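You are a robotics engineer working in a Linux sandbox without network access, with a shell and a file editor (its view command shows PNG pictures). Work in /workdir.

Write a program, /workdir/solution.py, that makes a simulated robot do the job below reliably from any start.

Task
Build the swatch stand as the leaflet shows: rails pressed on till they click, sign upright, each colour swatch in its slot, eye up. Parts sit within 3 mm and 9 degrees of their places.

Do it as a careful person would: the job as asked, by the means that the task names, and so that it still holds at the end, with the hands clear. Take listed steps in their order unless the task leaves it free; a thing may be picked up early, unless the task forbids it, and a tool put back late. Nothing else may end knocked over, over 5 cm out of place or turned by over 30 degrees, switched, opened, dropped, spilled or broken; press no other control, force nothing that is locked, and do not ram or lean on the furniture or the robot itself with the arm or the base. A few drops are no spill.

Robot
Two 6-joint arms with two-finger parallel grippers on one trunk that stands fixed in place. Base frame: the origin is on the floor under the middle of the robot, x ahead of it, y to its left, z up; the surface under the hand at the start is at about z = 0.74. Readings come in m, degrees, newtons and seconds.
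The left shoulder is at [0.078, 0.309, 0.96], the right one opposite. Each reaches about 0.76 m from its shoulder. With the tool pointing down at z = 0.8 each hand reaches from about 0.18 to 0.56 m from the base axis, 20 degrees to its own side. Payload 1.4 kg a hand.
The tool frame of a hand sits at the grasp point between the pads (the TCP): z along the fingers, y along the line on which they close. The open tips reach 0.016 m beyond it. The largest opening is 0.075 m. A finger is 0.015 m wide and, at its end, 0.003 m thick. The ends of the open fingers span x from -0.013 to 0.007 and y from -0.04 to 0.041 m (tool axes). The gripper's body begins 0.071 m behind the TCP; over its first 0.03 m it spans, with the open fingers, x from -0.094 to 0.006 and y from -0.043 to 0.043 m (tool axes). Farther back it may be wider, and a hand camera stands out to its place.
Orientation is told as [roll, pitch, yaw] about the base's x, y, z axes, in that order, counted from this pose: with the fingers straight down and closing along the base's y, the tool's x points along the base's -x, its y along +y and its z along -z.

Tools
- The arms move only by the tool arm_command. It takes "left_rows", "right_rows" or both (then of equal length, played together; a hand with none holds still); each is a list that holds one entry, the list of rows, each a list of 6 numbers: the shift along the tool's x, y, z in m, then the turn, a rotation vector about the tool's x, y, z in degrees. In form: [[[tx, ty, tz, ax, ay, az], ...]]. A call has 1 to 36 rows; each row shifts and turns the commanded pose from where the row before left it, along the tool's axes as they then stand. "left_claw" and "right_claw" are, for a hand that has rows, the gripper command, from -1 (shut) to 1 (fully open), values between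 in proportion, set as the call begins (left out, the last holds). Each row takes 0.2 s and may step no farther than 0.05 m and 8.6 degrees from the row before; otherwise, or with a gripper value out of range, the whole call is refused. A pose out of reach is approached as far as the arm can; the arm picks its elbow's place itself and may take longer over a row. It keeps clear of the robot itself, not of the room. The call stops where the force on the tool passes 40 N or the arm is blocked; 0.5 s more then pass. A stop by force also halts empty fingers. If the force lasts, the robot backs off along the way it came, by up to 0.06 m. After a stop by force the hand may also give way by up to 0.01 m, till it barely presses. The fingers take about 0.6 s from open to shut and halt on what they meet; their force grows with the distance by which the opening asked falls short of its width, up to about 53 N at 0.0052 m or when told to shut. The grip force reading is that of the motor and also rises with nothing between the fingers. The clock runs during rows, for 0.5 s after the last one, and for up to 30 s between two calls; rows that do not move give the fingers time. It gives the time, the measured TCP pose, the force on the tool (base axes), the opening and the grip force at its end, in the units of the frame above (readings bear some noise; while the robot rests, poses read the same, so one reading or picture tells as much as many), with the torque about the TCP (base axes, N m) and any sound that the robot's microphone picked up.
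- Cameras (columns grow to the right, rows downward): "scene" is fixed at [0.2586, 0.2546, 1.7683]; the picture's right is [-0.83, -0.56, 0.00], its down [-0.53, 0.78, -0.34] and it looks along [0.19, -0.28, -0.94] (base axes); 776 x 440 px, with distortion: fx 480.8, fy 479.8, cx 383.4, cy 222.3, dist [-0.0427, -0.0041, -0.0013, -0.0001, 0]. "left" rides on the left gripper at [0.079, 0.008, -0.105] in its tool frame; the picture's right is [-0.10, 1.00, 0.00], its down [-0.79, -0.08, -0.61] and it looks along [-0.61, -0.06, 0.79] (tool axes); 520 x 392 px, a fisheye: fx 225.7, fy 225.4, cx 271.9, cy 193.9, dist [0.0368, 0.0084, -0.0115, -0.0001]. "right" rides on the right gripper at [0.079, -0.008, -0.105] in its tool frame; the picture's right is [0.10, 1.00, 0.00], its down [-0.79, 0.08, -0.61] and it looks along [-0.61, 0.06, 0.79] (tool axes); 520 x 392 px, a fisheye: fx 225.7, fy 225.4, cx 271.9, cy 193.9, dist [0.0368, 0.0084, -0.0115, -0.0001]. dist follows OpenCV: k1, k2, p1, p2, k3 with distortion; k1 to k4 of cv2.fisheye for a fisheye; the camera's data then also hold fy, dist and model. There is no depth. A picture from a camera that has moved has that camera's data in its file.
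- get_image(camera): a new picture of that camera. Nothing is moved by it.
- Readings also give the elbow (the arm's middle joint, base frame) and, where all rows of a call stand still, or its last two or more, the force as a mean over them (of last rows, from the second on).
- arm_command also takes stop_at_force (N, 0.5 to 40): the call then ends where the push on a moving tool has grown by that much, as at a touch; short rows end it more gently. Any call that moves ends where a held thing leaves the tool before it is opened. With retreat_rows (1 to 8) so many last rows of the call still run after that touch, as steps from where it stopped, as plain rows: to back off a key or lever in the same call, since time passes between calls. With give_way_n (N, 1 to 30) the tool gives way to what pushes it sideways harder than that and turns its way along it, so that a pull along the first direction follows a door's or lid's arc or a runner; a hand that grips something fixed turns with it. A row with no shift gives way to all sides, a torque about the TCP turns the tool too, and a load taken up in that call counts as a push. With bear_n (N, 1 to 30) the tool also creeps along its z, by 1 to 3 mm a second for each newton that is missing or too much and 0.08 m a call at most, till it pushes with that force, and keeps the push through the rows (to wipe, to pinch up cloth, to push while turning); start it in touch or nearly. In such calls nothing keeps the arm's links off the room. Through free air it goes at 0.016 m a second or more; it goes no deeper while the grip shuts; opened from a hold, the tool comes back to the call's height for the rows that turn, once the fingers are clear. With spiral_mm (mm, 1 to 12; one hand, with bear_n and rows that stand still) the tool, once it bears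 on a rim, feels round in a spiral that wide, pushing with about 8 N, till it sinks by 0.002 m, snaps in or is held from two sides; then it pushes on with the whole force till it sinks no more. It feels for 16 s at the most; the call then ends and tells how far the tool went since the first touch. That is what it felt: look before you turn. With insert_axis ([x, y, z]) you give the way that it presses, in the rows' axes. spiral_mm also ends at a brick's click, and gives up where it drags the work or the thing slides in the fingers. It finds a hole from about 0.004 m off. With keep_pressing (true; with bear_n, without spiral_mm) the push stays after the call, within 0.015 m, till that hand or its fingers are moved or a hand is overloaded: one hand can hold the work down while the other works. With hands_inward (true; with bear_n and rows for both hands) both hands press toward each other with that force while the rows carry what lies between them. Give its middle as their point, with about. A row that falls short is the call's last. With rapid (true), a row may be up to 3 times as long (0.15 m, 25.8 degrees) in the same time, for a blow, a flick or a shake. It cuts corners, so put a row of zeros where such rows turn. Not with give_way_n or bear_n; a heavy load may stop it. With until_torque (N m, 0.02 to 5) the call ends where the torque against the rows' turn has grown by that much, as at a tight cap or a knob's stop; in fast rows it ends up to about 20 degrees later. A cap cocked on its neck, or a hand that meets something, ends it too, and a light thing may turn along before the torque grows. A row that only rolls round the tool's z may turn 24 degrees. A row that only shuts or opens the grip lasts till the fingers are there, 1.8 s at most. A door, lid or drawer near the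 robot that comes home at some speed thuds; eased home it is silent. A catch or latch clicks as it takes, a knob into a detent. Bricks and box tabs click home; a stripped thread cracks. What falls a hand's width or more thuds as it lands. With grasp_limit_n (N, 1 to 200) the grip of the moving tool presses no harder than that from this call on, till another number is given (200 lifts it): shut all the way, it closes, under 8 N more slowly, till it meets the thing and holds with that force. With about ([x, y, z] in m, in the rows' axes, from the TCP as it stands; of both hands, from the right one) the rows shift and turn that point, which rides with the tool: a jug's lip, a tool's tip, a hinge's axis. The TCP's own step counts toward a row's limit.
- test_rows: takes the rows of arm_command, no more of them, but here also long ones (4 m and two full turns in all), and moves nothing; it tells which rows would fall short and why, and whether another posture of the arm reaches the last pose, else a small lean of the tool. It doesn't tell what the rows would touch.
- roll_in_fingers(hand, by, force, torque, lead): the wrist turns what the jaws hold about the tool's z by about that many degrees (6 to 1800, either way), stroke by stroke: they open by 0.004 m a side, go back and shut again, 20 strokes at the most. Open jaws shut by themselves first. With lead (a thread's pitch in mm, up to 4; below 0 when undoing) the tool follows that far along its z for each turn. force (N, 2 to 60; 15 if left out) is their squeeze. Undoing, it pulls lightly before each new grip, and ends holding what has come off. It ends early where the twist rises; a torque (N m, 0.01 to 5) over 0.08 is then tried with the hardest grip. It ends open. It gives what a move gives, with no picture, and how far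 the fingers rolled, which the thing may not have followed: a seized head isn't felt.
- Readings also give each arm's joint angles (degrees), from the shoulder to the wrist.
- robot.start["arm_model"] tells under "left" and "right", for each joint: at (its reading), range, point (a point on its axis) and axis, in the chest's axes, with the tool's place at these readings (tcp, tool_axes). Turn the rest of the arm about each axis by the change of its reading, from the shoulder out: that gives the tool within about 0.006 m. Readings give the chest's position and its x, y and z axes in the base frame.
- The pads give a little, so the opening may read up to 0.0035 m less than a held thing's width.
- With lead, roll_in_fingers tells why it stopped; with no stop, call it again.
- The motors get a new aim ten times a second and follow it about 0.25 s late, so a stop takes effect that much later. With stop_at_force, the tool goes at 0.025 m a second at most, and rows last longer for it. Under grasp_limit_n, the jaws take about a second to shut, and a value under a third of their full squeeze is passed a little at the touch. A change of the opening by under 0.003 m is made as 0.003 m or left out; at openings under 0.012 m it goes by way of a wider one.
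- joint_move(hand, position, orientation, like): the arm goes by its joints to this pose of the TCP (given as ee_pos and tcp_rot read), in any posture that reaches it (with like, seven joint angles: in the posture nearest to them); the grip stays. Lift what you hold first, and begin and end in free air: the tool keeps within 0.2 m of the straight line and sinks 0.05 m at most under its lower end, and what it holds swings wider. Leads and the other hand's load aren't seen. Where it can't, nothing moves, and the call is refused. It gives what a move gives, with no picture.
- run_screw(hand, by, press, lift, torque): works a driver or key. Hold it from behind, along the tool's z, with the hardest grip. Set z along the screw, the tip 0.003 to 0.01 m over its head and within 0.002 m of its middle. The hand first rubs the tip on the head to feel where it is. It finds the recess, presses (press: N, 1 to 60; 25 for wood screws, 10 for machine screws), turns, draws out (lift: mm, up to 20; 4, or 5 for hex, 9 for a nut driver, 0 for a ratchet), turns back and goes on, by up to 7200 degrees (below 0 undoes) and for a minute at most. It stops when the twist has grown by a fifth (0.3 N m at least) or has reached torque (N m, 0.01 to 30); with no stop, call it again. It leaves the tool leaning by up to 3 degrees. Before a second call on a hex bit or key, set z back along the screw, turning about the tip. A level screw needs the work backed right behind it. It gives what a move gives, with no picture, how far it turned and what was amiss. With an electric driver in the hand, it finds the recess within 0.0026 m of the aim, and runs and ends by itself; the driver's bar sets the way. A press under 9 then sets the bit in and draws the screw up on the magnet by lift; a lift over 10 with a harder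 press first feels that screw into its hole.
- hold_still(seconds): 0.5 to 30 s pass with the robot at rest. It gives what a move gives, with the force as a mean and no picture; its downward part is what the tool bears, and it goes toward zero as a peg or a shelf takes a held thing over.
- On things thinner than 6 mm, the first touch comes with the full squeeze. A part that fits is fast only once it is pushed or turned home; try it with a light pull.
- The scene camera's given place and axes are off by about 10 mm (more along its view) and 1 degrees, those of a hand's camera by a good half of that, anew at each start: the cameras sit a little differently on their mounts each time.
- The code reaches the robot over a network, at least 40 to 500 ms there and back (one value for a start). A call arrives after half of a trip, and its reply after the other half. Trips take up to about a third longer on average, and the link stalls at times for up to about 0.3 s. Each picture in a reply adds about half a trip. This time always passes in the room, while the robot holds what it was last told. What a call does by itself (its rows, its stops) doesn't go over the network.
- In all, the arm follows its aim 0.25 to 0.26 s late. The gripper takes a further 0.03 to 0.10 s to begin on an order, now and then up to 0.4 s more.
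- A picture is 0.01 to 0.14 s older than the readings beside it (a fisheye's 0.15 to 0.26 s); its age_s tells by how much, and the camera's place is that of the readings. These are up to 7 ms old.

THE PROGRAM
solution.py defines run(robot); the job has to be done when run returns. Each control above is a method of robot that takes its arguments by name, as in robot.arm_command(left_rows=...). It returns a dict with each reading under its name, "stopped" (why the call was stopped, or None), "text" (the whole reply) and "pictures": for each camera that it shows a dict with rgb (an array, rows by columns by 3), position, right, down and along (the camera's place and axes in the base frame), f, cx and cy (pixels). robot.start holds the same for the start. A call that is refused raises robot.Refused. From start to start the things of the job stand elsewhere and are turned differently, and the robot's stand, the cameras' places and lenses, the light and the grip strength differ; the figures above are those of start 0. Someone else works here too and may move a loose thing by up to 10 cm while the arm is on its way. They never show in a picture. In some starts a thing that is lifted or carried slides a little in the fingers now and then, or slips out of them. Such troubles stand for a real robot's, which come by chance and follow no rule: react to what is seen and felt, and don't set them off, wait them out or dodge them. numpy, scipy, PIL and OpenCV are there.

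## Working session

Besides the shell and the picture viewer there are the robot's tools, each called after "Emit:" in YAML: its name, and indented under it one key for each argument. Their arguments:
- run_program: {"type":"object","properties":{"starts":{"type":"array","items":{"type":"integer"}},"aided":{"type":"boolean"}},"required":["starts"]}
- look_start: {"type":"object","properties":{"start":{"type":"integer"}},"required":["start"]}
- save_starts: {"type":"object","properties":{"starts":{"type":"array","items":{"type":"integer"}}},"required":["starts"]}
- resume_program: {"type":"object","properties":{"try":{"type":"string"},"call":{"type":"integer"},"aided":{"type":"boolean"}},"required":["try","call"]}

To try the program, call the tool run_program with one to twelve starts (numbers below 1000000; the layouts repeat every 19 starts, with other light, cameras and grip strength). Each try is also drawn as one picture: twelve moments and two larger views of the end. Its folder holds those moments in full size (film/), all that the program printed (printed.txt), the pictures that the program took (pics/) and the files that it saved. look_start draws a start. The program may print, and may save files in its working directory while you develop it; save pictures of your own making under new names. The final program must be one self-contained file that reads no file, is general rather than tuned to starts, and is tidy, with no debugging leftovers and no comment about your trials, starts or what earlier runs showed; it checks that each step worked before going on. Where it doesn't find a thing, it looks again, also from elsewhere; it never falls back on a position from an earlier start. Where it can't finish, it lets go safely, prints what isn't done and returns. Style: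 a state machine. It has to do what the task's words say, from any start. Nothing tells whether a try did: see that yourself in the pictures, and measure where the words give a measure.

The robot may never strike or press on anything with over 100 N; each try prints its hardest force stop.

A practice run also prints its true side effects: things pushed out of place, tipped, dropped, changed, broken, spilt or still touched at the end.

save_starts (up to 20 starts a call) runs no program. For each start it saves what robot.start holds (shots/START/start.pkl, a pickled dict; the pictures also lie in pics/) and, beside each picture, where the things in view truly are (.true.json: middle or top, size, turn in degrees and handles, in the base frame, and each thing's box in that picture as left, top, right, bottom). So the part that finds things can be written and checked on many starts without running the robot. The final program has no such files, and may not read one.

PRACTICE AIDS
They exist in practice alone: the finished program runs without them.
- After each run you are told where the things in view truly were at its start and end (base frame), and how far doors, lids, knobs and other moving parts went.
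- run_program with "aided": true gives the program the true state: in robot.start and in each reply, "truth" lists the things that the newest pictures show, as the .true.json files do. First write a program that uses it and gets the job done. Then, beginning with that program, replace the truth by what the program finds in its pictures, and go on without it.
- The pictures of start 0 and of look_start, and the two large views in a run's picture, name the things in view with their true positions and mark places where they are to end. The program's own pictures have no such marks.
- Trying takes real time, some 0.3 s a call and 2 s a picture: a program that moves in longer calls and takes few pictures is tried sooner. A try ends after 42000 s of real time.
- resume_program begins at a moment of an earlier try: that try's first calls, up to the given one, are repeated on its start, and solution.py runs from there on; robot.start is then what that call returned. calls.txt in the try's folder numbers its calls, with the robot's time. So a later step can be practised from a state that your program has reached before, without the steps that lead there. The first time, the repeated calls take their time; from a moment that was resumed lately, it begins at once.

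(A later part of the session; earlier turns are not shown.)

```bash
cd /workdir; cat src/b_rig.py
```

```text
from a_base import *

# ---------------------------------------------------------------- moving and looking

TIPS = np.array([3.0, 0.0, 14.0])
STILL = [0.0] * 6
DRAG = 0.15
EASE = np.array([1, 2, 3, 2, 1]) / 9
PUSHED = spread((1.5, 1.5, 0), (0, 0, 0.6))
STORED = spread(2, 0.5)


class Trouble(Exception):
    """A step did not come out as it should; a thing may be lost and have to be found anew."""

    def __init__(self, message, lost=None):
        super().__init__(message)
        self.lost = lost


def between(A, B, step, turn):
    """Poses on the straight way from A to B, the last one being B."""
    shift, angle = distance(A, B)
    count = int(max(1, np.ceil(shift / step), np.ceil(angle / turn)))
    return [nudged(A, difference(A, B) * k / count) for k in range(1, count + 1)]


def eased(poses):
    """The same way in steps that grow at its start and shrink at its end, so that the soft joints do not swing."""
    shares = np.cumsum(np.convolve(np.ones(len(poses) - 1), EASE))
    steps = np.minimum(shares.astype(int), len(poses) - 2)
    return [nudged(poses[k], difference(poses[k], poses[k + 1]) * (share - k)) for k, share in zip(steps, shares)]


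def row_between(A, B):
    step = inv(A) @ B
    return [*map(float, step[:3, 3] / 1000), *map(float, Rotation.from_matrix(step[:3, :3]).as_rotvec(degrees=True))]


def tips_at(position, yaw=0, lean=0, tilt=0):
    """The tool pose that puts the middle of the fingertips at a place."""
    return tool_pose(position, yaw, lean, tilt) @ pose(-TIPS)


def looking_at(target, yaw, lean=25, reach=200):
    """The tool pose whose camera sees a place well clear of the fingers."""
    return tool_pose(target, yaw, lean) @ pose((0.31 * reach - 79, 0, 105 - 0.95 * reach))


@cache
def gripper_points(opening):
    """Points on the fingers, the gripper's body and its camera, in the tool's axes."""
    points = []
    for z in np.r_[15, 12:-61:-4]:
        rear, front = np.interp(-z, (-15, 24, 60), (-1.5, -38, -72)), np.interp(-z, (-15, -12), (3, 7.4))
        thick = np.interp(-z, (-15, 14, 52, 60), (2.5, 7.6, 23.4, 26))
        points += [(x, side * (opening / 2 + y), z) for x in np.linspace(rear, front, int((front - rear) / 4) + 2)
                   for y in (0, thick) for side in (-1, 1)]
    points += product(np.linspace(-94, 7, 9), np.linspace(-45, 45, 9), (-66,))
    points += product(np.linspace(55, 100, 4), (-25, 0, 25), (-85,))
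    return np.array(points)


def clearance(points, bodies, level=TABLE_Z):
    """Least distance from the points to the table's level and to the boxes of the bodies (below 0: inside)."""
    least = points[:, 2].min() - level
    for body in bodies:
        local = apply(inv(body.T), points)
        near = (np.maximum(body.low.min(0)[:3] - local, local - body.high.max(0)[:3]) < 25).all(1)
        if near.any():
            out = body.outside(points[near])
            least = min(least, (np.linalg.norm(np.maximum(out, 0), axis=2) + np.minimum(out.max(2), 0)).min())
    return least


class Rig:
    """The robot's two arms and cameras, and the things that have been found so far."""

    def __init__(self, robot):
        self.robot, self.belief, self.scene, self.unseen = robot, Belief(), [], []
        self.arms = [Arm(name, self.belief, robot.start) for name in ("left", "right")]
        self.stations = [Frame(self.belief) for _ in range(6)]
        self.reply, self.clicks, self.hands_gap = robot.start, 0, 185

    def note(self, *words):
        pass

    def other(self, arm):
        return self.arms[1 - self.arms.index(arm)]

    def play(self, arm, commands, opening=None, rest=3, **options):
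        """Runs an arm through commanded poses. Returns whether it got to the last one."""
        if opening is not None:
            options[arm.name + "_claw"] = float(np.clip(opening / 37.5 - 1, -1, 1))
        poses = [arm.command]
        for T in commands:
            poses += between(poses[-1], T, 48, 8.4)
        poses += [poses[-1]] * rest
        for first in range(0, len(poses) - 1, 36):
            some = poses[first:first + 37]
            rows = [STILL if A is B else row_between(A, B) for A, B in zip(some, some[1:])]
            self.reply = self.robot.arm_command(**{arm.name + "_rows": [rows]}, **options)
            arrived = self.take_reply(arm, some)
            if not arrived:
                break
        if arm.held and opening is None and arm.opening < arm.grip_width / 2:
            part, arm.held = arm.held, None
            part.put(None, part.T, np.zeros(6))
            raise Trouble(f"the {part.name} slipped out of the fingers", part)
        if "meet the other arm" in self.reply["text"]:
            self.hands_gap += 15
            raise Trouble("the arms are in each other's way")
        return arrived

    def take_reply(self, arm, poses):
        """Notes the readings, any click, and the pose that the arm is now commanded to."""
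        for each in self.arms:
            each.read(self.reply)
        self.clicks += bool(re.search("heard:.*(snap|click)", self.reply["text"]))
        short = re.search(r"out of reach.*?row (\d+).*?short by ([\d.]+) m and ([\d.]+)", self.reply["text"])
        if self.reply["stopped"]:
            arm.command, arm.heading = arm.reading, np.zeros(6)
        elif short:
            A, B = poses[int(short[1]) - 1], poses[int(short[1])]
            shift, angle = distance(A, B)
            missing = (1000 * float(short[2]) + 5 * float(short[3])) / (shift + 5 * angle + 1e-6)
            arm.command, arm.astray = nudged(A, difference(A, B) * max(0, 1 - missing)), True
        else:
            arm.command = poses[-1]
        return not (self.reply["stopped"] or short)

    def move(self, arm, *targets, pace=30, free=True, load=0, **options):
        """Takes the true tool through the targets on straight lines, leading each joint by its friction.
        With a load (N), the held part bears down and is dragged along."""
        poses, commands, start = [arm.T], [], arm.joints
        for T in targets:
            poses += between(poses[-1], T, pace, pace / 5)
        joints = start
        for before, T in zip(poses, poses[1:]):
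            goal = arm.aim(T)
            arm.heading = np.where(np.abs(goal - joints) > 0.04, np.sign(goal - joints), arm.heading)
            lead = arm.heading * (arm.friction + BACKLASH) + arm.slack
            if load:
                lead += arm.wind_up(load * (DRAG * unit((T - before)[:3, 3] + 1e-9) - UP), arm.held.T[:3, 3])
            commands.append(arm.commanded(goal + lead))
            start, joints = joints, goal
        arrived = self.play(arm, eased([arm.command, *commands]), **options)
        if arrived and free and not load and not arm.astray:
            arm.learn_lag(arm.joints - start)
        return arrived

    def push(self, arm, forces):
        """Presses the fingertips straight down with each force (N) in turn."""
        commands = [arm.commanded(arm.joints + arm.wind_up(-force * UP, apply(arm.T, TIPS))) for force in forces]
        self.play(arm, [shifted(T, (max(0, 2 - frame_room(T)), 0, 0)) for T in commands])
        arm.heading = np.zeros(6)

    def outline(self, arm, opening):
        """Points on a gripper and on what it holds, in the tool's axes."""
        load = [apply(arm.held.mean, arm.held.points[::6])] if arm.held else []
        return np.vstack([gripper_points(round(opening)), *load])

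    def obstacles(self, arm):
        return [body for body in self.scene + self.unseen if body is not arm.held]

    def travel(self, arm, goal, opening=None):
        """Goes to a pose by the joints, as far over and in front of the things on the table as needed."""
        points, things, plans = self.outline(arm, max(opening or 0, arm.opening)), self.obstacles(arm), []
        start = arm.T
        enough = min(20, *(clearance(apply(T, points), things) - 2 for T in (start, goal)))
        for rise, back in sorted(product((0, 30, 60, 100), (0, 50, 100, 160)), key=sum):
            top = max(start[2, 3], goal[2, 3]) + rise
            stops = [shifted(T, (-np.clip(T[0, 3] - 380, 0, back), 0, top - T[2, 3])) for T in (start, goal)] if rise + back else []
            if any(arm.room(T) < 1 for T in stops):
                continue
            joints = [arm.inverse(T)[0] for T in (start, *stops, goal)]
            way = [arm.chain(q)[0] for a, b in zip(joints, joints[1:])
                   for q in np.linspace(a, b, int(np.abs(b - a).max() / 4) + 2)[1:]][:-1] + [goal]
            plans.append((min(min(clearance(apply(T, points), things), 20 + frame_room(T)) for T in way), way))
            if plans[-1][0] >= enough:
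                break
        self.move(arm, *max(plans, key=lambda plan: plan[0])[1], pace=45, opening=opening)
        if self.reply["stopped"] or distance(arm.T, goal)[0] > 40:
            raise Trouble("the arm was stopped on its way")
        if arm.astray:
            self.recommand(arm)

    def recommand(self, arm):
        """Gives an arm its commanded pose outright, which is only roughly known once a row has fallen short."""
        angles = Rotation.from_matrix(arm.command[:3, :3] @ TOOL_DOWN).as_euler("xyz", degrees=True)
        arm.astray = False
        self.reply = self.robot.joint_move(hand=arm.name, position=(arm.command[:3, 3] / 1000).tolist(),
                                           orientation=angles.tolist(), like=list(self.reply[arm.name + "_joint angles"]))
        self.take_reply(arm, [arm.command] * 2)

    def within_reach(self, arm, T):
        """The pose, drawn back toward the shoulder until it is well within reach."""
        for _ in range(40):
            if min(arm.inverse(T)[1], arm.inverse(arm.chain(arm.aim(T))[0])[1]) >= 2 and arm.aim(T)[2] >= 40:
                break
            T = shifted(T, 4 * unit((arm.base - T[:3, 3]) * (1, 1, 0)))
        return T

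    def watch(self, arm, target):
        """Brings a hand's camera to its own side of a place, out of the other hand's way."""
        T = tool_pose(target + (-80, 205 * arm.side, 85), -25 * arm.side, 25) @ pose((-79, 0, 105))
        gap = arm.side * (arm.chain(arm.aim(T))[0] - self.other(arm).reading)[1, 3]
        T = shifted(T, (0, arm.side * max(0, self.hands_gap - gap), 0))
        if distance(arm.T, T)[0] > 25 or arm.side * (T - arm.T)[1, 3] > 8:
            self.travel(arm, T, 0)

    def settle(self, arm, T, within=1.0, tries=3):
        """Repeats a move until the readings are at its goal."""
        for _ in range(tries):
            shift, angle = distance(arm.T, T)
            if shift < within and angle < within / 2:
                return
            self.move(arm, T)

    def grip(self, arm, opening, **options):
        self.play(arm, [], opening, rest=1, **options)

    def look(self, arm):
        """A picture taken once the arm has come to rest."""
        for _ in range(3):
            time.sleep(0.3)
            picture = self.robot.get_image(camera=arm.name)["pictures"][arm.name]
            if distance(camera_pose(picture), arm.reading @ arm.mount)[0] < 2.5:
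                break
            self.play(arm, [])
        view, other = View(arm, picture, self.scene), self.other(arm)
        if np.linalg.norm((other.T - arm.T)[:3, 3]) < 300:
            points = gripper_points(round(other.opening))
            _, y, z = points.T
            for piece in (z < -55, (z > -61) & (y <= 0), (z > -61) & (y >= 0)):
                view.hide(apply(other.T, points[piece]))
        view.take_tints([body for body in self.scene if body.kind == "swatch"], self.scene)
        return view

    def store(self, view, parent=None):
        """Keeps a picture usable after the hand has moved on, by giving its camera a frame of its own."""
        station = self.stations.pop(0)
        station.put(parent, inv(parent.T) @ view.camera.T if parent else view.camera.T, STORED)
        view.camera = station
        self.stations.append(station)
        return view

    def see(self, view, *bodies, need=0.4):
        """Fits bodies to a view. Returns the agreement, or 0 if it is less than needed."""
        score = fit(view, bodies, lambda: Marks.on_bodies(view, bodies, self.scene), need)
        return score * (score >= need)

    def follow(self, view, bodies, sigmas, pivot=None):
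        """Like see, but while the fit is poor allows for ever wider motions of the first body."""
        start, before, best, result = self.belief.save(), bodies[0].mean, 0.0, None
        for sigma in sigmas:
            bodies[0].loosen(sigma, pivot)
            score = self.see(view, *bodies)
            shift, angle = distance(before, bodies[0].mean)
            if score > max(best + 0.06, 0.35 + min(shift + angle, 30) / 80):
                best, result = score, self.belief.save()
            self.belief.restore(start)
            if best > 0.72:
                break
        self.belief.restore(result or start)
        return best

    def other_way_up(self, view, part, margin):
        """Turns the estimate of a part over if a rail's slots ask for that, or else if it explains more edges by a margin.
        Returns whether it did."""
        start, results = self.belief.save(), []
        agree = slots_agree(view, part, self.scene) if part.kind == "rail" else None
        for turned in (False, True) if agree is None else (not agree,):
            if turned:
                part.turn_over()
            part.loosen(spread(1, 1))
            if self.see(view, part, need=0.5) or agree is not None:
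                results.append((Marks.on_bodies(view, [part], self.scene).evidence() - margin * turned, turned, self.belief.save()))
            self.belief.restore(start)
        self.note("turn", agree, [r[:2] for r in results])
        _, turned, result = max(results, key=lambda result: result[0], default=(0, False, start))
        self.belief.restore(result)
        return turned

    def keep_track(self, view, bodies):
        """Fits something that stands free, with what sits in it, to a view. While the fit is poor, allows that it
        was pushed, that the arm is off (unless the other things then fit worse), and that it stands elsewhere.
        Raises Trouble if it does, or is not found."""
        body, start, before = bodies[0], self.belief.save(), bodies[0].T
        best, result = 0.0, None

        def others_evidence():
            return Marks.on_bodies(view, [other for other in self.scene if other not in bodies], self.scene).evidence()

        for doubt in (None, "pushed", "arm", "moved"):
            body.loosen(PUSHED * (doubt == "pushed"))
            self.belief.loosen(view.arm.block[12:], 6 * PLAY_SIGMA * (doubt == "arm"))
            if doubt == "moved":
                poses = [pose(before[:3, 3], rz(turn) @ before[:3, :3]) for turn in range(-24, 25, 4)]
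                hunt([view], body, self.scene, poses, grid(110, 110, 5, 5), 0.5)
            else:
                self.see(view, *bodies, need=0.05)
            marks = Marks.on_bodies(view, bodies, self.scene)
            evidence, fitted, others = marks.evidence(), self.belief.save(), doubt == "arm" and others_evidence()
            self.belief.restore(start)
            if doubt == "arm":
                evidence -= max(0, others_evidence() - others)
            if evidence > max(1.07 * best + 5, 0.12 * len(marks)):
                best, result = evidence, fitted
                self.note("track", doubt, evidence, len(marks)) if doubt else None
            if result and marks.score() > {None: 0.72, "pushed": 0.55}.get(doubt, 1):
                break
        if not result:
            raise Trouble(f"the {body.name} is not where it was", body)
        self.belief.restore(result)
        if np.any(np.greater(distance(before, body.T), (15, 6))):
            raise Trouble(f"the {body.name} has moved")
```

```bash
cd /workdir; sed -n 1,520p src/a_base.py
```

```text
"""Builds the swatch stand: rails on the plinth, swatches in their slots, sign in the ridge.

Lengths are in mm and angles in degrees unless a name says otherwise. Both hand cameras feed one
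Kalman filter that holds the poses of all parts and the errors of the arms; a state machine (Job)
picks, places and checks one part after the other.
"""
import re
import time
from collections import Counter
from copy import copy
from functools import cache
from itertools import product

import cv2
import numpy as np
from scipy.optimize import linear_sum_assignment
from scipy.spatial.transform import Rotation

# ---------------------------------------------------------------- geometry

UP = np.array([0.0, 0.0, 1.0])
TOOL_DOWN = np.diag([-1.0, 1.0, -1.0])
TABLE_Z = 740.0


def rx(angle):
    c, s = np.cos(np.radians(angle)), np.sin(np.radians(angle))
    return np.array([[1, 0, 0], [0, c, -s], [0, s, c]])


def ry(angle):
    c, s = np.cos(np.radians(angle)), np.sin(np.radians(angle))
    return np.array([[c, 0, s], [0, 1, 0], [-s, 0, c]])


def rz(angle):
    c, s = np.cos(np.radians(angle)), np.sin(np.radians(angle))
    return np.array([[c, -s, 0], [s, c, 0], [0, 0, 1]])


def unit(vector):
    return vector / np.linalg.norm(vector)


def pose(position=(0, 0, 0), rotation=np.eye(3)):
    T = np.eye(4)
    T[:3, :3], T[:3, 3] = rotation, position
    return T


def inv(T):
    return pose(-T[:3, :3].T @ T[:3, 3], T[:3, :3].T)


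def apply(T, points):
    return np.asarray(points, float) @ T[:3, :3].T + T[:3, 3]


def shifted(T, shift):
    return pose(T[:3, 3] + shift, T[:3, :3])


def nudged(T, step):
    """T shifted by step[:3] and turned about its own origin by step[3:] (rad), in its parent's axes."""
    return pose(T[:3, 3] + step[:3], Rotation.from_rotvec(step[3:]).as_matrix() @ T[:3, :3])


def difference(A, B):
    """The step for which nudged(A, step) is B."""
    return np.r_[B[:3, 3] - A[:3, 3], Rotation.from_matrix(B[:3, :3] @ A[:3, :3].T).as_rotvec()]


def distance(A, B):
    step = difference(A, B)
    return np.linalg.norm(step[:3]), np.degrees(np.linalg.norm(step[3:]))


def yaw_of(T):
    return np.degrees(np.arctan2(T[1, 0], T[0, 0]))


def wrap(angle, period=360):
    return (angle + period / 2) % period - period / 2


def tool_pose(position, yaw=0, lean=0, tilt=0):
    """A tool pointing down, leaning its tips away from its camera and tilted across the jaws."""
    return pose(position, rz(yaw) @ rx(tilt) @ ry(-lean) @ TOOL_DOWN)


def ring(corners):
    """Each corner of a closed outline with the next one."""
    return zip(corners, corners[1:] + corners[:1])


def spread(shift, turn):
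    """Six standard deviations (mm, rad) from one or three values each in mm and degrees."""
    return np.r_[np.broadcast_to(shift, 3), np.radians(np.broadcast_to(turn, 3))]


def frame_twists(origin, axes):
    """World twists (velocity at the world origin, turn) of shifts along and turns about given axes."""
    return np.block([[axes, np.cross(origin, axes.T).T], [np.zeros((3, 3)), axes]])


# ---------------------------------------------------------------- estimation

class Belief:
    """Joint covariance of everything that is estimated; each owner keeps its own mean."""

    def __init__(self):
        self.cov = np.zeros((0, 0))
        self.owners = []

    def add(self, owner, sigma):
        start = len(self.cov)
        owner.block = np.arange(start, start + len(sigma))
        self.cov = np.pad(self.cov, (0, len(sigma)))
        self.owners.append(owner)
        self.loosen(owner.block, sigma)

    def loosen(self, block, sigma):
        self.cov[block, block] += np.square(sigma)

    def fade(self, block, keep, sigma):
        """Keeps only a share of what is known of a block and fills up with a fresh prior."""
        keep = np.broadcast_to(keep, len(block))
        self.cov[block] *= keep[:, None]
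        self.cov[:, block] *= keep
        self.loosen(block, sigma * np.sqrt(1 - keep ** 2))

    def shift(self, step):
        for owner in self.owners:
            if step[owner.block].any():
                owner.nudge(step[owner.block])

    def save(self):
        return self.cov.copy(), [(owner.parent, owner.mean) for owner in self.owners]

    def restore(self, saved):
        self.cov = saved[0].copy()
        for owner, (parent, mean) in zip(self.owners, saved[1]):
            owner.parent, owner.mean = parent, mean


class Frame:
    """An estimated pose (mean) in a parent frame; no parent means the robot's base."""

    def __init__(self, belief, parent=None, mean=np.eye(4), sigma=np.zeros(6)):
        self.belief, self.parent, self.mean = belief, parent, mean
        belief.add(self, sigma)

    @property
    def T(self):
        return self.parent.T @ self.mean if self.parent else self.mean

    def nudge(self, step):
        self.mean = nudged(self.mean, step)

    def put(self, parent, mean, sigma):
        self.parent, self.mean = parent, mean
        self.belief.fade(self.block, 0.0, sigma)

    def loosen(self, sigma, pivot=None):
        """Allows for a motion by shifts and by turns about a pivot, both in the parent's axes."""
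        lever = np.zeros(3) if pivot is None else pivot - self.mean[:3, 3]
        motions = frame_twists(lever, np.eye(3)) * sigma
        self.belief.cov[np.ix_(self.block, self.block)] += motions @ motions.T

    def twists(self):
        """World twist of this frame for each entry of the belief."""
        G = self.parent.twists() if self.parent else np.zeros((6, len(self.belief.cov)))
        G[:, self.block] = frame_twists(self.T[:3, 3], self.parent.T[:3, :3] if self.parent else np.eye(3))
        return G


# ---------------------------------------------------------------- arms

UPPER_ARM, FOREARM, FOREARM_BEND, WRIST_LINK = 264.0, 252.24, 13.76, 74.0
WRIST_TO_TCP = np.array([44.0, 0.0, 166.3])
STEADY_REACH = UPPER_ARM + FOREARM - 5
JOINT_LOW = np.array([-120, -88, 0, -88, -88, -118])
JOINT_HIGH = np.array([120, 118, 175, 88, 88, 118])
OFFSET_SIGMA = np.radians([1.0, 1.0, 1.0, 2.0, 2.5, 2.5])
SAG = np.radians([0.0, 0.0, 1.6, 2.9, 1.7, 0.0])
SAG_SIGMA = np.radians([0.0, 1.0, 1.5, 3.0, 3.0, 2.0])
PLAY_SIGMA = np.radians([0.1, 0.08, 0.1, 0.2, 0.3, 0.3])
BACKLASH = np.array([0.1, 0, 0, 0, 0, 0.04])
STIFFNESS = np.array([80, 80, 80, 10, 10, 10])
FRICTION_LAG = np.array([0.25, 0.3, 0.25, 0.4, 0.4, 0.4])


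def frame_room(T):
    """How far the hand's camera is in front of or above the robot's frame."""
    x, _, z = apply(T, (79, 0, -105))
    return max(x - 200, z - 870)


class Arm:
    """One arm: kinematics, latest readings, and the estimated difference between read and true joints.

    The difference (mean, rad) is a fixed offset, a sag under the hand's weight and a changing play;
    the slack of the gears comes on top of it.
    """

    def __init__(self, name, belief, start):
        self.name, self.belief = name, belief
        self.side = 1 if name == "left" else -1
        self.base = np.array([60.0, 300.0 * self.side, 960.0])
        self.mean = np.r_[np.zeros(6), SAG, np.zeros(6)]
        belief.add(self, np.r_[OFFSET_SIGMA, SAG_SIGMA, PLAY_SIGMA])
        self.parent = self.joints = self.held = self.grip_width = self.cached = None
        self.slack, self.astray = np.zeros(6), False
        self.read(start)
        self.command, self.gain, self.sides = self.reading, np.ones(3, np.float32), np.tile(SIDE_LIGHT, (8, 1))
        self.droop, self.friction, self.heading = np.zeros(6), FRICTION_LAG.copy(), np.zeros(6)
        self.mount = inv(self.reading) @ camera_pose(start["pictures"][name])
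        self.camera = Frame(belief, self, self.mount, spread((6, 4, 8), 0.5))

    def read(self, reply):
        roll, pitch, yaw = reply[self.name + "_tcp_rot"]
        self.reading = pose(1000 * np.array(reply[self.name + "_ee_pos"]), rz(yaw) @ ry(pitch) @ rx(roll) @ TOOL_DOWN)
        self.opening = 1000 * reply[self.name + "_opening"]
        joints = self.inverse(self.reading)[0]
        if self.joints is not None:
            self.slack = np.clip(self.slack - (joints - self.joints), -BACKLASH, BACKLASH)
            self.forget_play(np.exp(-np.abs(joints - self.joints).mean() / 3 - np.abs(joints - self.joints) / 2))
        self.joints = joints

    def forget_play(self, keep):
        self.belief.fade(self.block[12:], keep, PLAY_SIGMA)
        self.mean = np.r_[self.mean[:12], self.mean[12:] * keep]

    def nudge(self, step):
        self.mean = self.mean + step

    def chain(self, q):
        """TCP pose, and a point on and the direction of each joint axis."""
        plane = rz(q[0])
        shoulder = self.base + plane[:, 0] * 20
        elbow = shoulder + plane @ ry(q[1]) @ UP * UPPER_ARM
        fold = elbow + plane @ ry(q[1] + q[2] - FOREARM_BEND) @ UP * FOREARM
        link = plane @ ry(q[1] + q[2] + q[3] - 180)
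        wrist = fold - link[:, 2] * WRIST_LINK
        hand = link @ rx(q[4]) @ rz(q[5])
        T = pose(wrist + hand @ TOOL_DOWN @ WRIST_TO_TCP, hand @ TOOL_DOWN)
        points = np.array([self.base, shoulder, elbow, fold, wrist, wrist])
        return T, points, np.array([UP, plane[:, 1], plane[:, 1], plane[:, 1], link[:, 0], hand[:, 2]])

    def inverse(self, T):
        """Joint angles for a TCP pose, and the room left to the nearest limit (mm of reach or degrees)."""
        wrist = T[:3, 3] - T[:3, :3] @ WRIST_TO_TCP - self.base
        azimuth = np.degrees(np.arctan2(wrist[1], wrist[0]))
        M = rz(-azimuth) @ T[:3, :3] @ TOOL_DOWN
        pitch = np.arctan2(M[0, 2], M[2, 2])
        out = np.hypot(*wrist[:2]) - 20 + WRIST_LINK * np.sin(pitch)
        high = wrist[2] + WRIST_LINK * np.cos(pitch)
        span = np.hypot(out, high)
        bend = np.arccos(np.clip((span ** 2 - UPPER_ARM ** 2 - FOREARM ** 2) / (2 * UPPER_ARM * FOREARM), -1, 1))
        shoulder = np.arctan2(out, high) - np.arctan2(FOREARM * np.sin(bend), UPPER_ARM + FOREARM * np.cos(bend))
        elbow = bend + np.radians(FOREARM_BEND)
        q = np.r_[azimuth, np.degrees([shoulder, elbow, pitch + np.pi - shoulder - elbow,
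                                       np.arcsin(np.clip(-M[1, 2], -1, 1)), np.arctan2(M[1, 0], M[1, 1])])]
        return q, min(STEADY_REACH - span, (q - JOINT_LOW).min(), (JOINT_HIGH - q).min())

    def levers(self, q):
        """Lever (m) of the hand's weight about each joint."""
        T, points, axes = self.chain(q)
        return (axes * np.cross(T[:3, 3] - 130 * T[:3, 2] - points, -UP)).sum(1) / 1000

    def error(self, q):
        return np.degrees(self.mean[:6] + self.mean[6:12] * self.levers(q) + self.mean[12:]) + self.slack

    @property
    def T(self):
        """Where the tool truly is."""
        if not self.cached or self.cached[0] is not self.joints or self.cached[1] is not self.mean:
            self.cached = self.joints, self.mean, self.chain(self.joints + self.error(self.joints))[0]
        return self.cached[2]

    def twists(self):
        _, points, axes = self.chain(self.joints + self.error(self.joints))
        joint = np.vstack([np.cross(points, axes).T, axes.T])
        G = np.zeros((6, len(self.belief.cov)))
        G[:, self.block] = np.hstack([joint, joint * self.levers(self.joints), joint])
        return G

    def aim(self, T):
        """The joint readings at which the tool truly is at T."""
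        q = self.inverse(T)[0]
        return q - self.error(q)

    def commanded(self, q):
        """The pose to command so that the joints come to these readings, the elbow kept bent: near full
        stretch the arm does not hold steady."""
        q = q + self.droop
        q = q + max(0, FOREARM_BEND + 14 - q[2]) * np.array([0, -0.49, 1, -0.51, 0, 0])
        return self.chain(np.clip(q, JOINT_LOW, JOINT_HIGH))[0]

    def wind_up(self, force, point):
        """How far the joints have to be commanded beyond their place to exert a force (N) at a point."""
        _, points, axes = self.chain(self.joints + self.error(self.joints))
        return np.degrees((axes * np.cross(point - points, force)).sum(1) / 1000 / STIFFNESS)

    def learn_lag(self, travel):
        """Splits what the joints fell short of their command into a droop and a friction part."""
        surprise = self.inverse(self.command)[0] - self.joints - self.droop - self.heading * self.friction
        surprise *= (travel * self.heading > 0.05) | (surprise * self.heading > 0)
        self.droop += 0.55 * surprise
        self.friction = np.clip(self.friction + 0.12 * surprise * self.heading, 0.1, 1.5)

    def room(self, T):
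        """The least margin of a true tool pose to the joint limits, the reach and the robot's own frame."""
        q, room = self.inverse(T)
        if room < -10:
            return room
        read = self.chain(q - self.error(q))[0]
        return min(room, self.inverse(read)[1], frame_room(read))


# ---------------------------------------------------------------- parts

COLOURS = dict(
    table=(174, 155, 120), tray=(172, 165, 146), wood=(218, 184, 132), plinth=(80, 80, 82), bevel=(58, 58, 58),
    steel=(150, 150, 152), sign=(228, 228, 228), finger=(70, 70, 72),
    white=(230, 230, 230), grey=(150, 155, 160), brown=(150, 108, 80), black=(58, 57, 55),
    green=(70, 160, 95), teal=(55, 162, 160), blue=(70, 108, 205), purple=(130, 85, 185),
    red=(198, 65, 60), orange=(238, 125, 55), yellow=(232, 198, 55), pink=(225, 118, 165))
SIDE_LIGHT = np.array([0.63, 0.59, 0.54])
OTHER_LIGHTS = np.array([(0.38, 0.35, 0.31), (1.15, 1.13, 1.1)])
SUNLIGHT = 1.25
ROWS = dict(high=("white", "grey", "brown", "black"), middle=("green", "teal", "blue", "purple"),
            low=("red", "orange", "yellow", "pink"))
RAIL_HEIGHT = dict(low=16, middle=32, high=48)
RAIL_Y = dict(low=-62, middle=-14, high=34)
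SLOT_X, SLOT_DEPTH, RIDGE_DEPTH, CHAMFER = (-60, -20, 20, 60), 10, 14, 1.5
SLAB, RAIL_Z, RIDGE_TOP, RIDGE_Y, TENON_X, TENON_TOP = 13, 13.4, 27, 78.5, 87, 22
CORNER = 8
TRAY_FLOOR, STRIP_TOP, SIGN_STRIP_X = 4, 16, 100
TRAY_PLACES = tuple(product((-85, -25), (-70, 0, 70)))


class Body(Frame):
    """A part made of convex pieces, with dark holes in top faces and the edges that cameras can follow.

    Its origin is the middle of its underside, x runs along it and z is up. Each piece lies between
    a low and a high bound along each of the normals, the first three of which are x, y and z.
    Its bars (a frame at the fingertips' height, a length and a width) are what it can be slid by.
    """

    def __init__(self, belief, name, slants=()):
        super().__init__(belief)
        self.name, self.kind, self.holder, self.seat = name, name, None, None
        self.normals = np.array([*np.eye(3), *slants])
        self.low, self.high = np.zeros((2, 0, len(self.normals)))
        self.colour, self.points, self.tangents = np.zeros((3, 0, 3))
        self.holes, self.bars = np.zeros((0, 6)), []

    def piece(self, corners, colour):
        bounds = np.array(corners) @ self.normals.T
        self.low, self.high = np.vstack([self.low, bounds.min(0)]), np.vstack([self.high, bounds.max(0)])
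        self.colour = np.vstack([self.colour, COLOURS[colour]])

    def box(self, low, high, colour, edges="tvb"):
        """Adds a box with its top (t), vertical (v) and bottom (b) edges."""
        self.piece([low, high], colour)
        corners = [(low[0], low[1]), (high[0], low[1]), (high[0], high[1]), (low[0], high[1])]
        for a, b in ring(corners):
            ends = dict(t=((*a, high[2]), (*b, high[2])), b=((*a, low[2]), (*b, low[2])),
                        v=((*a, low[2]), (*a, high[2])))
            for kind in edges:
                self.edge(*ends[kind])

    def turn_over(self):
        """Turns the estimate over about the part's length, which leaves its outline much the same."""
        self.mean = self.mean @ pose(self.height * UP, rx(180))

    def outside(self, points):
        """How far each point lies outside each piece's box along x, y and z (below 0: between its faces)."""
        local = apply(inv(self.T), points)[:, None]
        return np.maximum(self.low[:, :3] - local, local - self.high[:, :3])

    def hole(self, x, y, z, half_x, half_y, chamfer=CHAMFER):
        self.holes = np.vstack([self.holes, (x, y, z, half_x, half_y, chamfer)])
        for rim in {0, chamfer}:
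            corners = [(x + i * (half_x + rim), y + j * (half_y + rim), z - chamfer + rim)
                       for i, j in ((-1, -1), (1, -1), (1, 1), (-1, 1))]
            for a, b in ring(corners):
                self.edge(a, b, trim=0.5 + rim)

    def edge(self, a, b, step=2.0, trim=1.5):
        run = np.subtract(b, a, dtype=float)
        length = np.linalg.norm(run)
        count = max(1, round((length - 2 * trim) / step))
        along = trim + (np.arange(count) + 0.5) / count * (length - 2 * trim)
        self.points = np.vstack([self.points, a + along[:, None] * run / length])
        self.tangents = np.vstack([self.tangents, np.tile(run * step / length, (count, 1))])


def make_plinth(belief):
    body = Body(belief, "plinth")
    body.box((-105, -92, 5), (105, 92, SLAB - 2), "bevel", "tb")
    body.box((-103, -90, 3), (103, 90, SLAB), "plinth", "t")
    body.box((-95, RIDGE_Y - 9, SLAB), (95, RIDGE_Y + 9, RIDGE_TOP), "plinth", "tv")
    body.hole(0, RIDGE_Y, RIDGE_TOP, 85.4, 2.3)
    body.bars.append((pose((0, RIDGE_Y, SLAB + 3.5)), 190, 18))
    for x, y in product((-TENON_X, TENON_X), RAIL_Y.values()):
        body.box((x - 5, y - 2, SLAB), (x + 5, y + 2, TENON_TOP - 0.6), "steel", "t")
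        body.bars.append((pose((x, y, SLAB + 2)), 10, 4))
    return body


def make_tray(belief):
    body = Body(belief, "tray")
    body.box((-127.5, -135, 0), (127.5, 135, TRAY_FLOOR), "tray", "")
    for a, b in (((-127.5, -135), (-127.5, 135)), ((-127.5, -135), (127.5, -135)), ((-127.5, 135), (127.5, 135))):
        body.edge((*a, 0), (*b, 0))
    for side in (-1, 1):
        body.box((126 * side - 1.5, -135, TRAY_FLOOR), (126 * side + 1.5, 135, 12), "tray", "tb" if side < 0 else "")
        body.box((-127.5, 133.5 * side - 1.5, TRAY_FLOOR), (127.5, 133.5 * side + 1.5, 12), "tray", "tb")
    for x in sorted({x for x, _ in TRAY_PLACES}):
        body.box((x - 7, -105, TRAY_FLOOR), (x + 7, 105, STRIP_TOP), "tray")
        body.bars.append((pose((x, 0, TRAY_FLOOR + 3.5), rz(90)), 210, 14))
    return body


def make_rail(belief, name):
    body = Body(belief, name + " rail")
    body.kind, body.height, body.width, body.depth = "rail", RAIL_HEIGHT[name], 22, TENON_TOP - RAIL_Z
    body.box((-99, -11, 0), (99, 11, body.height), "wood")
    for x in SLOT_X:
        body.hole(x, 0, body.height, 15.35, 2.3)
    for x in (-TENON_X, TENON_X):
        body.hole(x, 0, body.height, 5.9, 2.3)
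    return body


def make_swatch(belief):
    body = Body(belief, "swatch", [ry(angle) @ UP for angle in (-60, -30, 30, 60)])
    body.kind, body.height, body.width, body.depth = "swatch", 50, 4, SLOT_DEPTH
    half = [(15, 0)] + [(15 - CORNER, 50 - CORNER) + CORNER / ry(15)[0, 0] * ry(angle)[::2, 2] for angle in (75, 45, 15)]
    outline = half + [(-x, z) for x, z in half[::-1]]
    body.piece([(x, y, z) for x, z in outline for y in (-2, 2)], "grey")
    for (a, b), y in product(ring(outline), (-2, 2)):
        body.edge((a[0], y, a[1]), (b[0], y, b[1]), trim=0.06 * np.hypot(a[0] - b[0], a[1] - b[1]))
    return body


def make_sign(belief):
    body = Body(belief, "sign")
    body.kind, body.height, body.width, body.depth = "sign", 128, 4, RIDGE_DEPTH
    body.box((-85, -2, 0), (85, 2, 128), "sign")
    for z, names in zip((119.7, 108.5, 97.2), ROWS.values()):
        for x, name in zip((11, 30.5, 50, 69.5), names):
            corners = [(x + i * 8.5, -2.02, z + j * 5) for i, j in ((-1, -1), (1, -1), (1, 1), (-1, 1))]
            body.piece([*corners, (x, 0, z)], name)
            for a, b in ring(corners):
                body.edge(a, b, step=4)
    return body


def make_leaflet(belief):
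    body = Body(belief, "leaflet")
    body.box((150, -215, 0), (330, 215, 300), "sign", "")
    return body


# ---------------------------------------------------------------- vision

OPPONENT = np.array([[1 / 3, 1 / 3, 1 / 3], [1.5, -1.5, 0], [0.9, 0.9, -1.8]], np.float32)
EDGE_NOISE = 0.35
ON_LEVEL = spread((5, 5, 0.3), (0.1, 0.1, 3))
FACE_SPOTS = np.array(list(product((-9, -3, 3, 9), (0,), range(5, 46, 5))))
FINGER_OUTER = np.array([[7.2, 2.6, 13.6], [7.15, 5.35, -1], [7.25, 7.64, -14.2], [7.3, 15.9, -34], [7.3, 23.4, -52]])
FINGER_INNER = np.array([[-37.55, 1.58, -24], [-23.5, 0.5, -9], [-12.4, 0.05, 4], [-1.4, 0.17, 15]])
FINGER_TIP = np.array([[7.6, 0.9, 12.2], [7.4, 1.7, 12.85]])
FINGER_ROOT = np.array([[7.3, 27, -60], [7.3, 0, -60], [7.3, 0, 14], [-70, 4, -58]])


def camera_pose(picture):
    U, _, V = np.linalg.svd(np.array([picture["right"], picture["down"], picture["along"]]).T)
    return pose(1000 * np.array(picture["position"]), U @ V)


def sample(image, pixels):
    flat = pixels.reshape(-1, 2).astype(np.float32)
    grid = np.pad(flat, ((0, -len(flat) % 1024), (0, 0))).reshape(-1, 1024, 2)
    values = cv2.remap(image, grid, None, cv2.INTER_LINEAR, borderMode=cv2.BORDER_REPLICATE)
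    return values.reshape(-1, 3)[:len(flat)].reshape(*pixels.shape[:-1], 3)


def cast(bodies, eye, rays, tints=()):
    """Range, colour and outward normal of what unit rays from the eye meet first.
    A body with a tint shows that colour all over, as a top face does."""
    reach = np.where(rays[:, 2] < -1e-3, (TABLE_Z - eye[2]) / np.minimum(rays[:, 2], -1e-3), 9e3)
    colour, facing = np.tile(np.array(COLOURS["table"], float), (len(rays), 1)), np.tile(UP, (len(rays), 1))
    for body in bodies:
        T = body.T
        normals = T[:3, :3] @ body.normals.T
        start, way = (eye - T[:3, 3]) @ normals, rays @ normals
        way[np.abs(way) < 1e-9] = 1e-9
        a, b = (body.low.min(0) - start) / way, (body.high.max(0) - start) / way
        leave = np.maximum(a, b).min(1)
        near = np.nonzero((np.minimum(a, b).max(1) < np.minimum(leave, reach)) & (leave > 0))[0]
        if not len(near):
            continue
        a, b = (body.low - start) / way[near, None], (body.high - start) / way[near, None]
        walls = np.minimum(a, b)
        enter = walls.max(2)
        enter[(enter > np.maximum(a, b).min(2)) | (enter < 0)] = np.inf
        hit = np.nonzero(enter.min(1) < reach[near])[0]
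        piece, near = enter[hit].argmin(1), near[hit]
        face, reach[near] = walls[hit, piece].argmax(1), enter[hit, piece]
        colour[near], facing[near] = body.colour[piece], -np.sign(way[near, face, None]) * normals.T[face]
        if body in tints:
            colour[near], facing[near] = tints[body], UP
        start, way = start[:3], way[:, :3]
        off = (start + way[near] * reach[near, None])[:, None] - body.holes[:, :3]
        ray, hole = np.nonzero((np.abs(off[..., :2]) < body.holes[:, 3:5] + body.holes[:, 5:]).all(2) & (np.abs(off[..., 2]) < 1e-3))
        mouth = near[ray]
```

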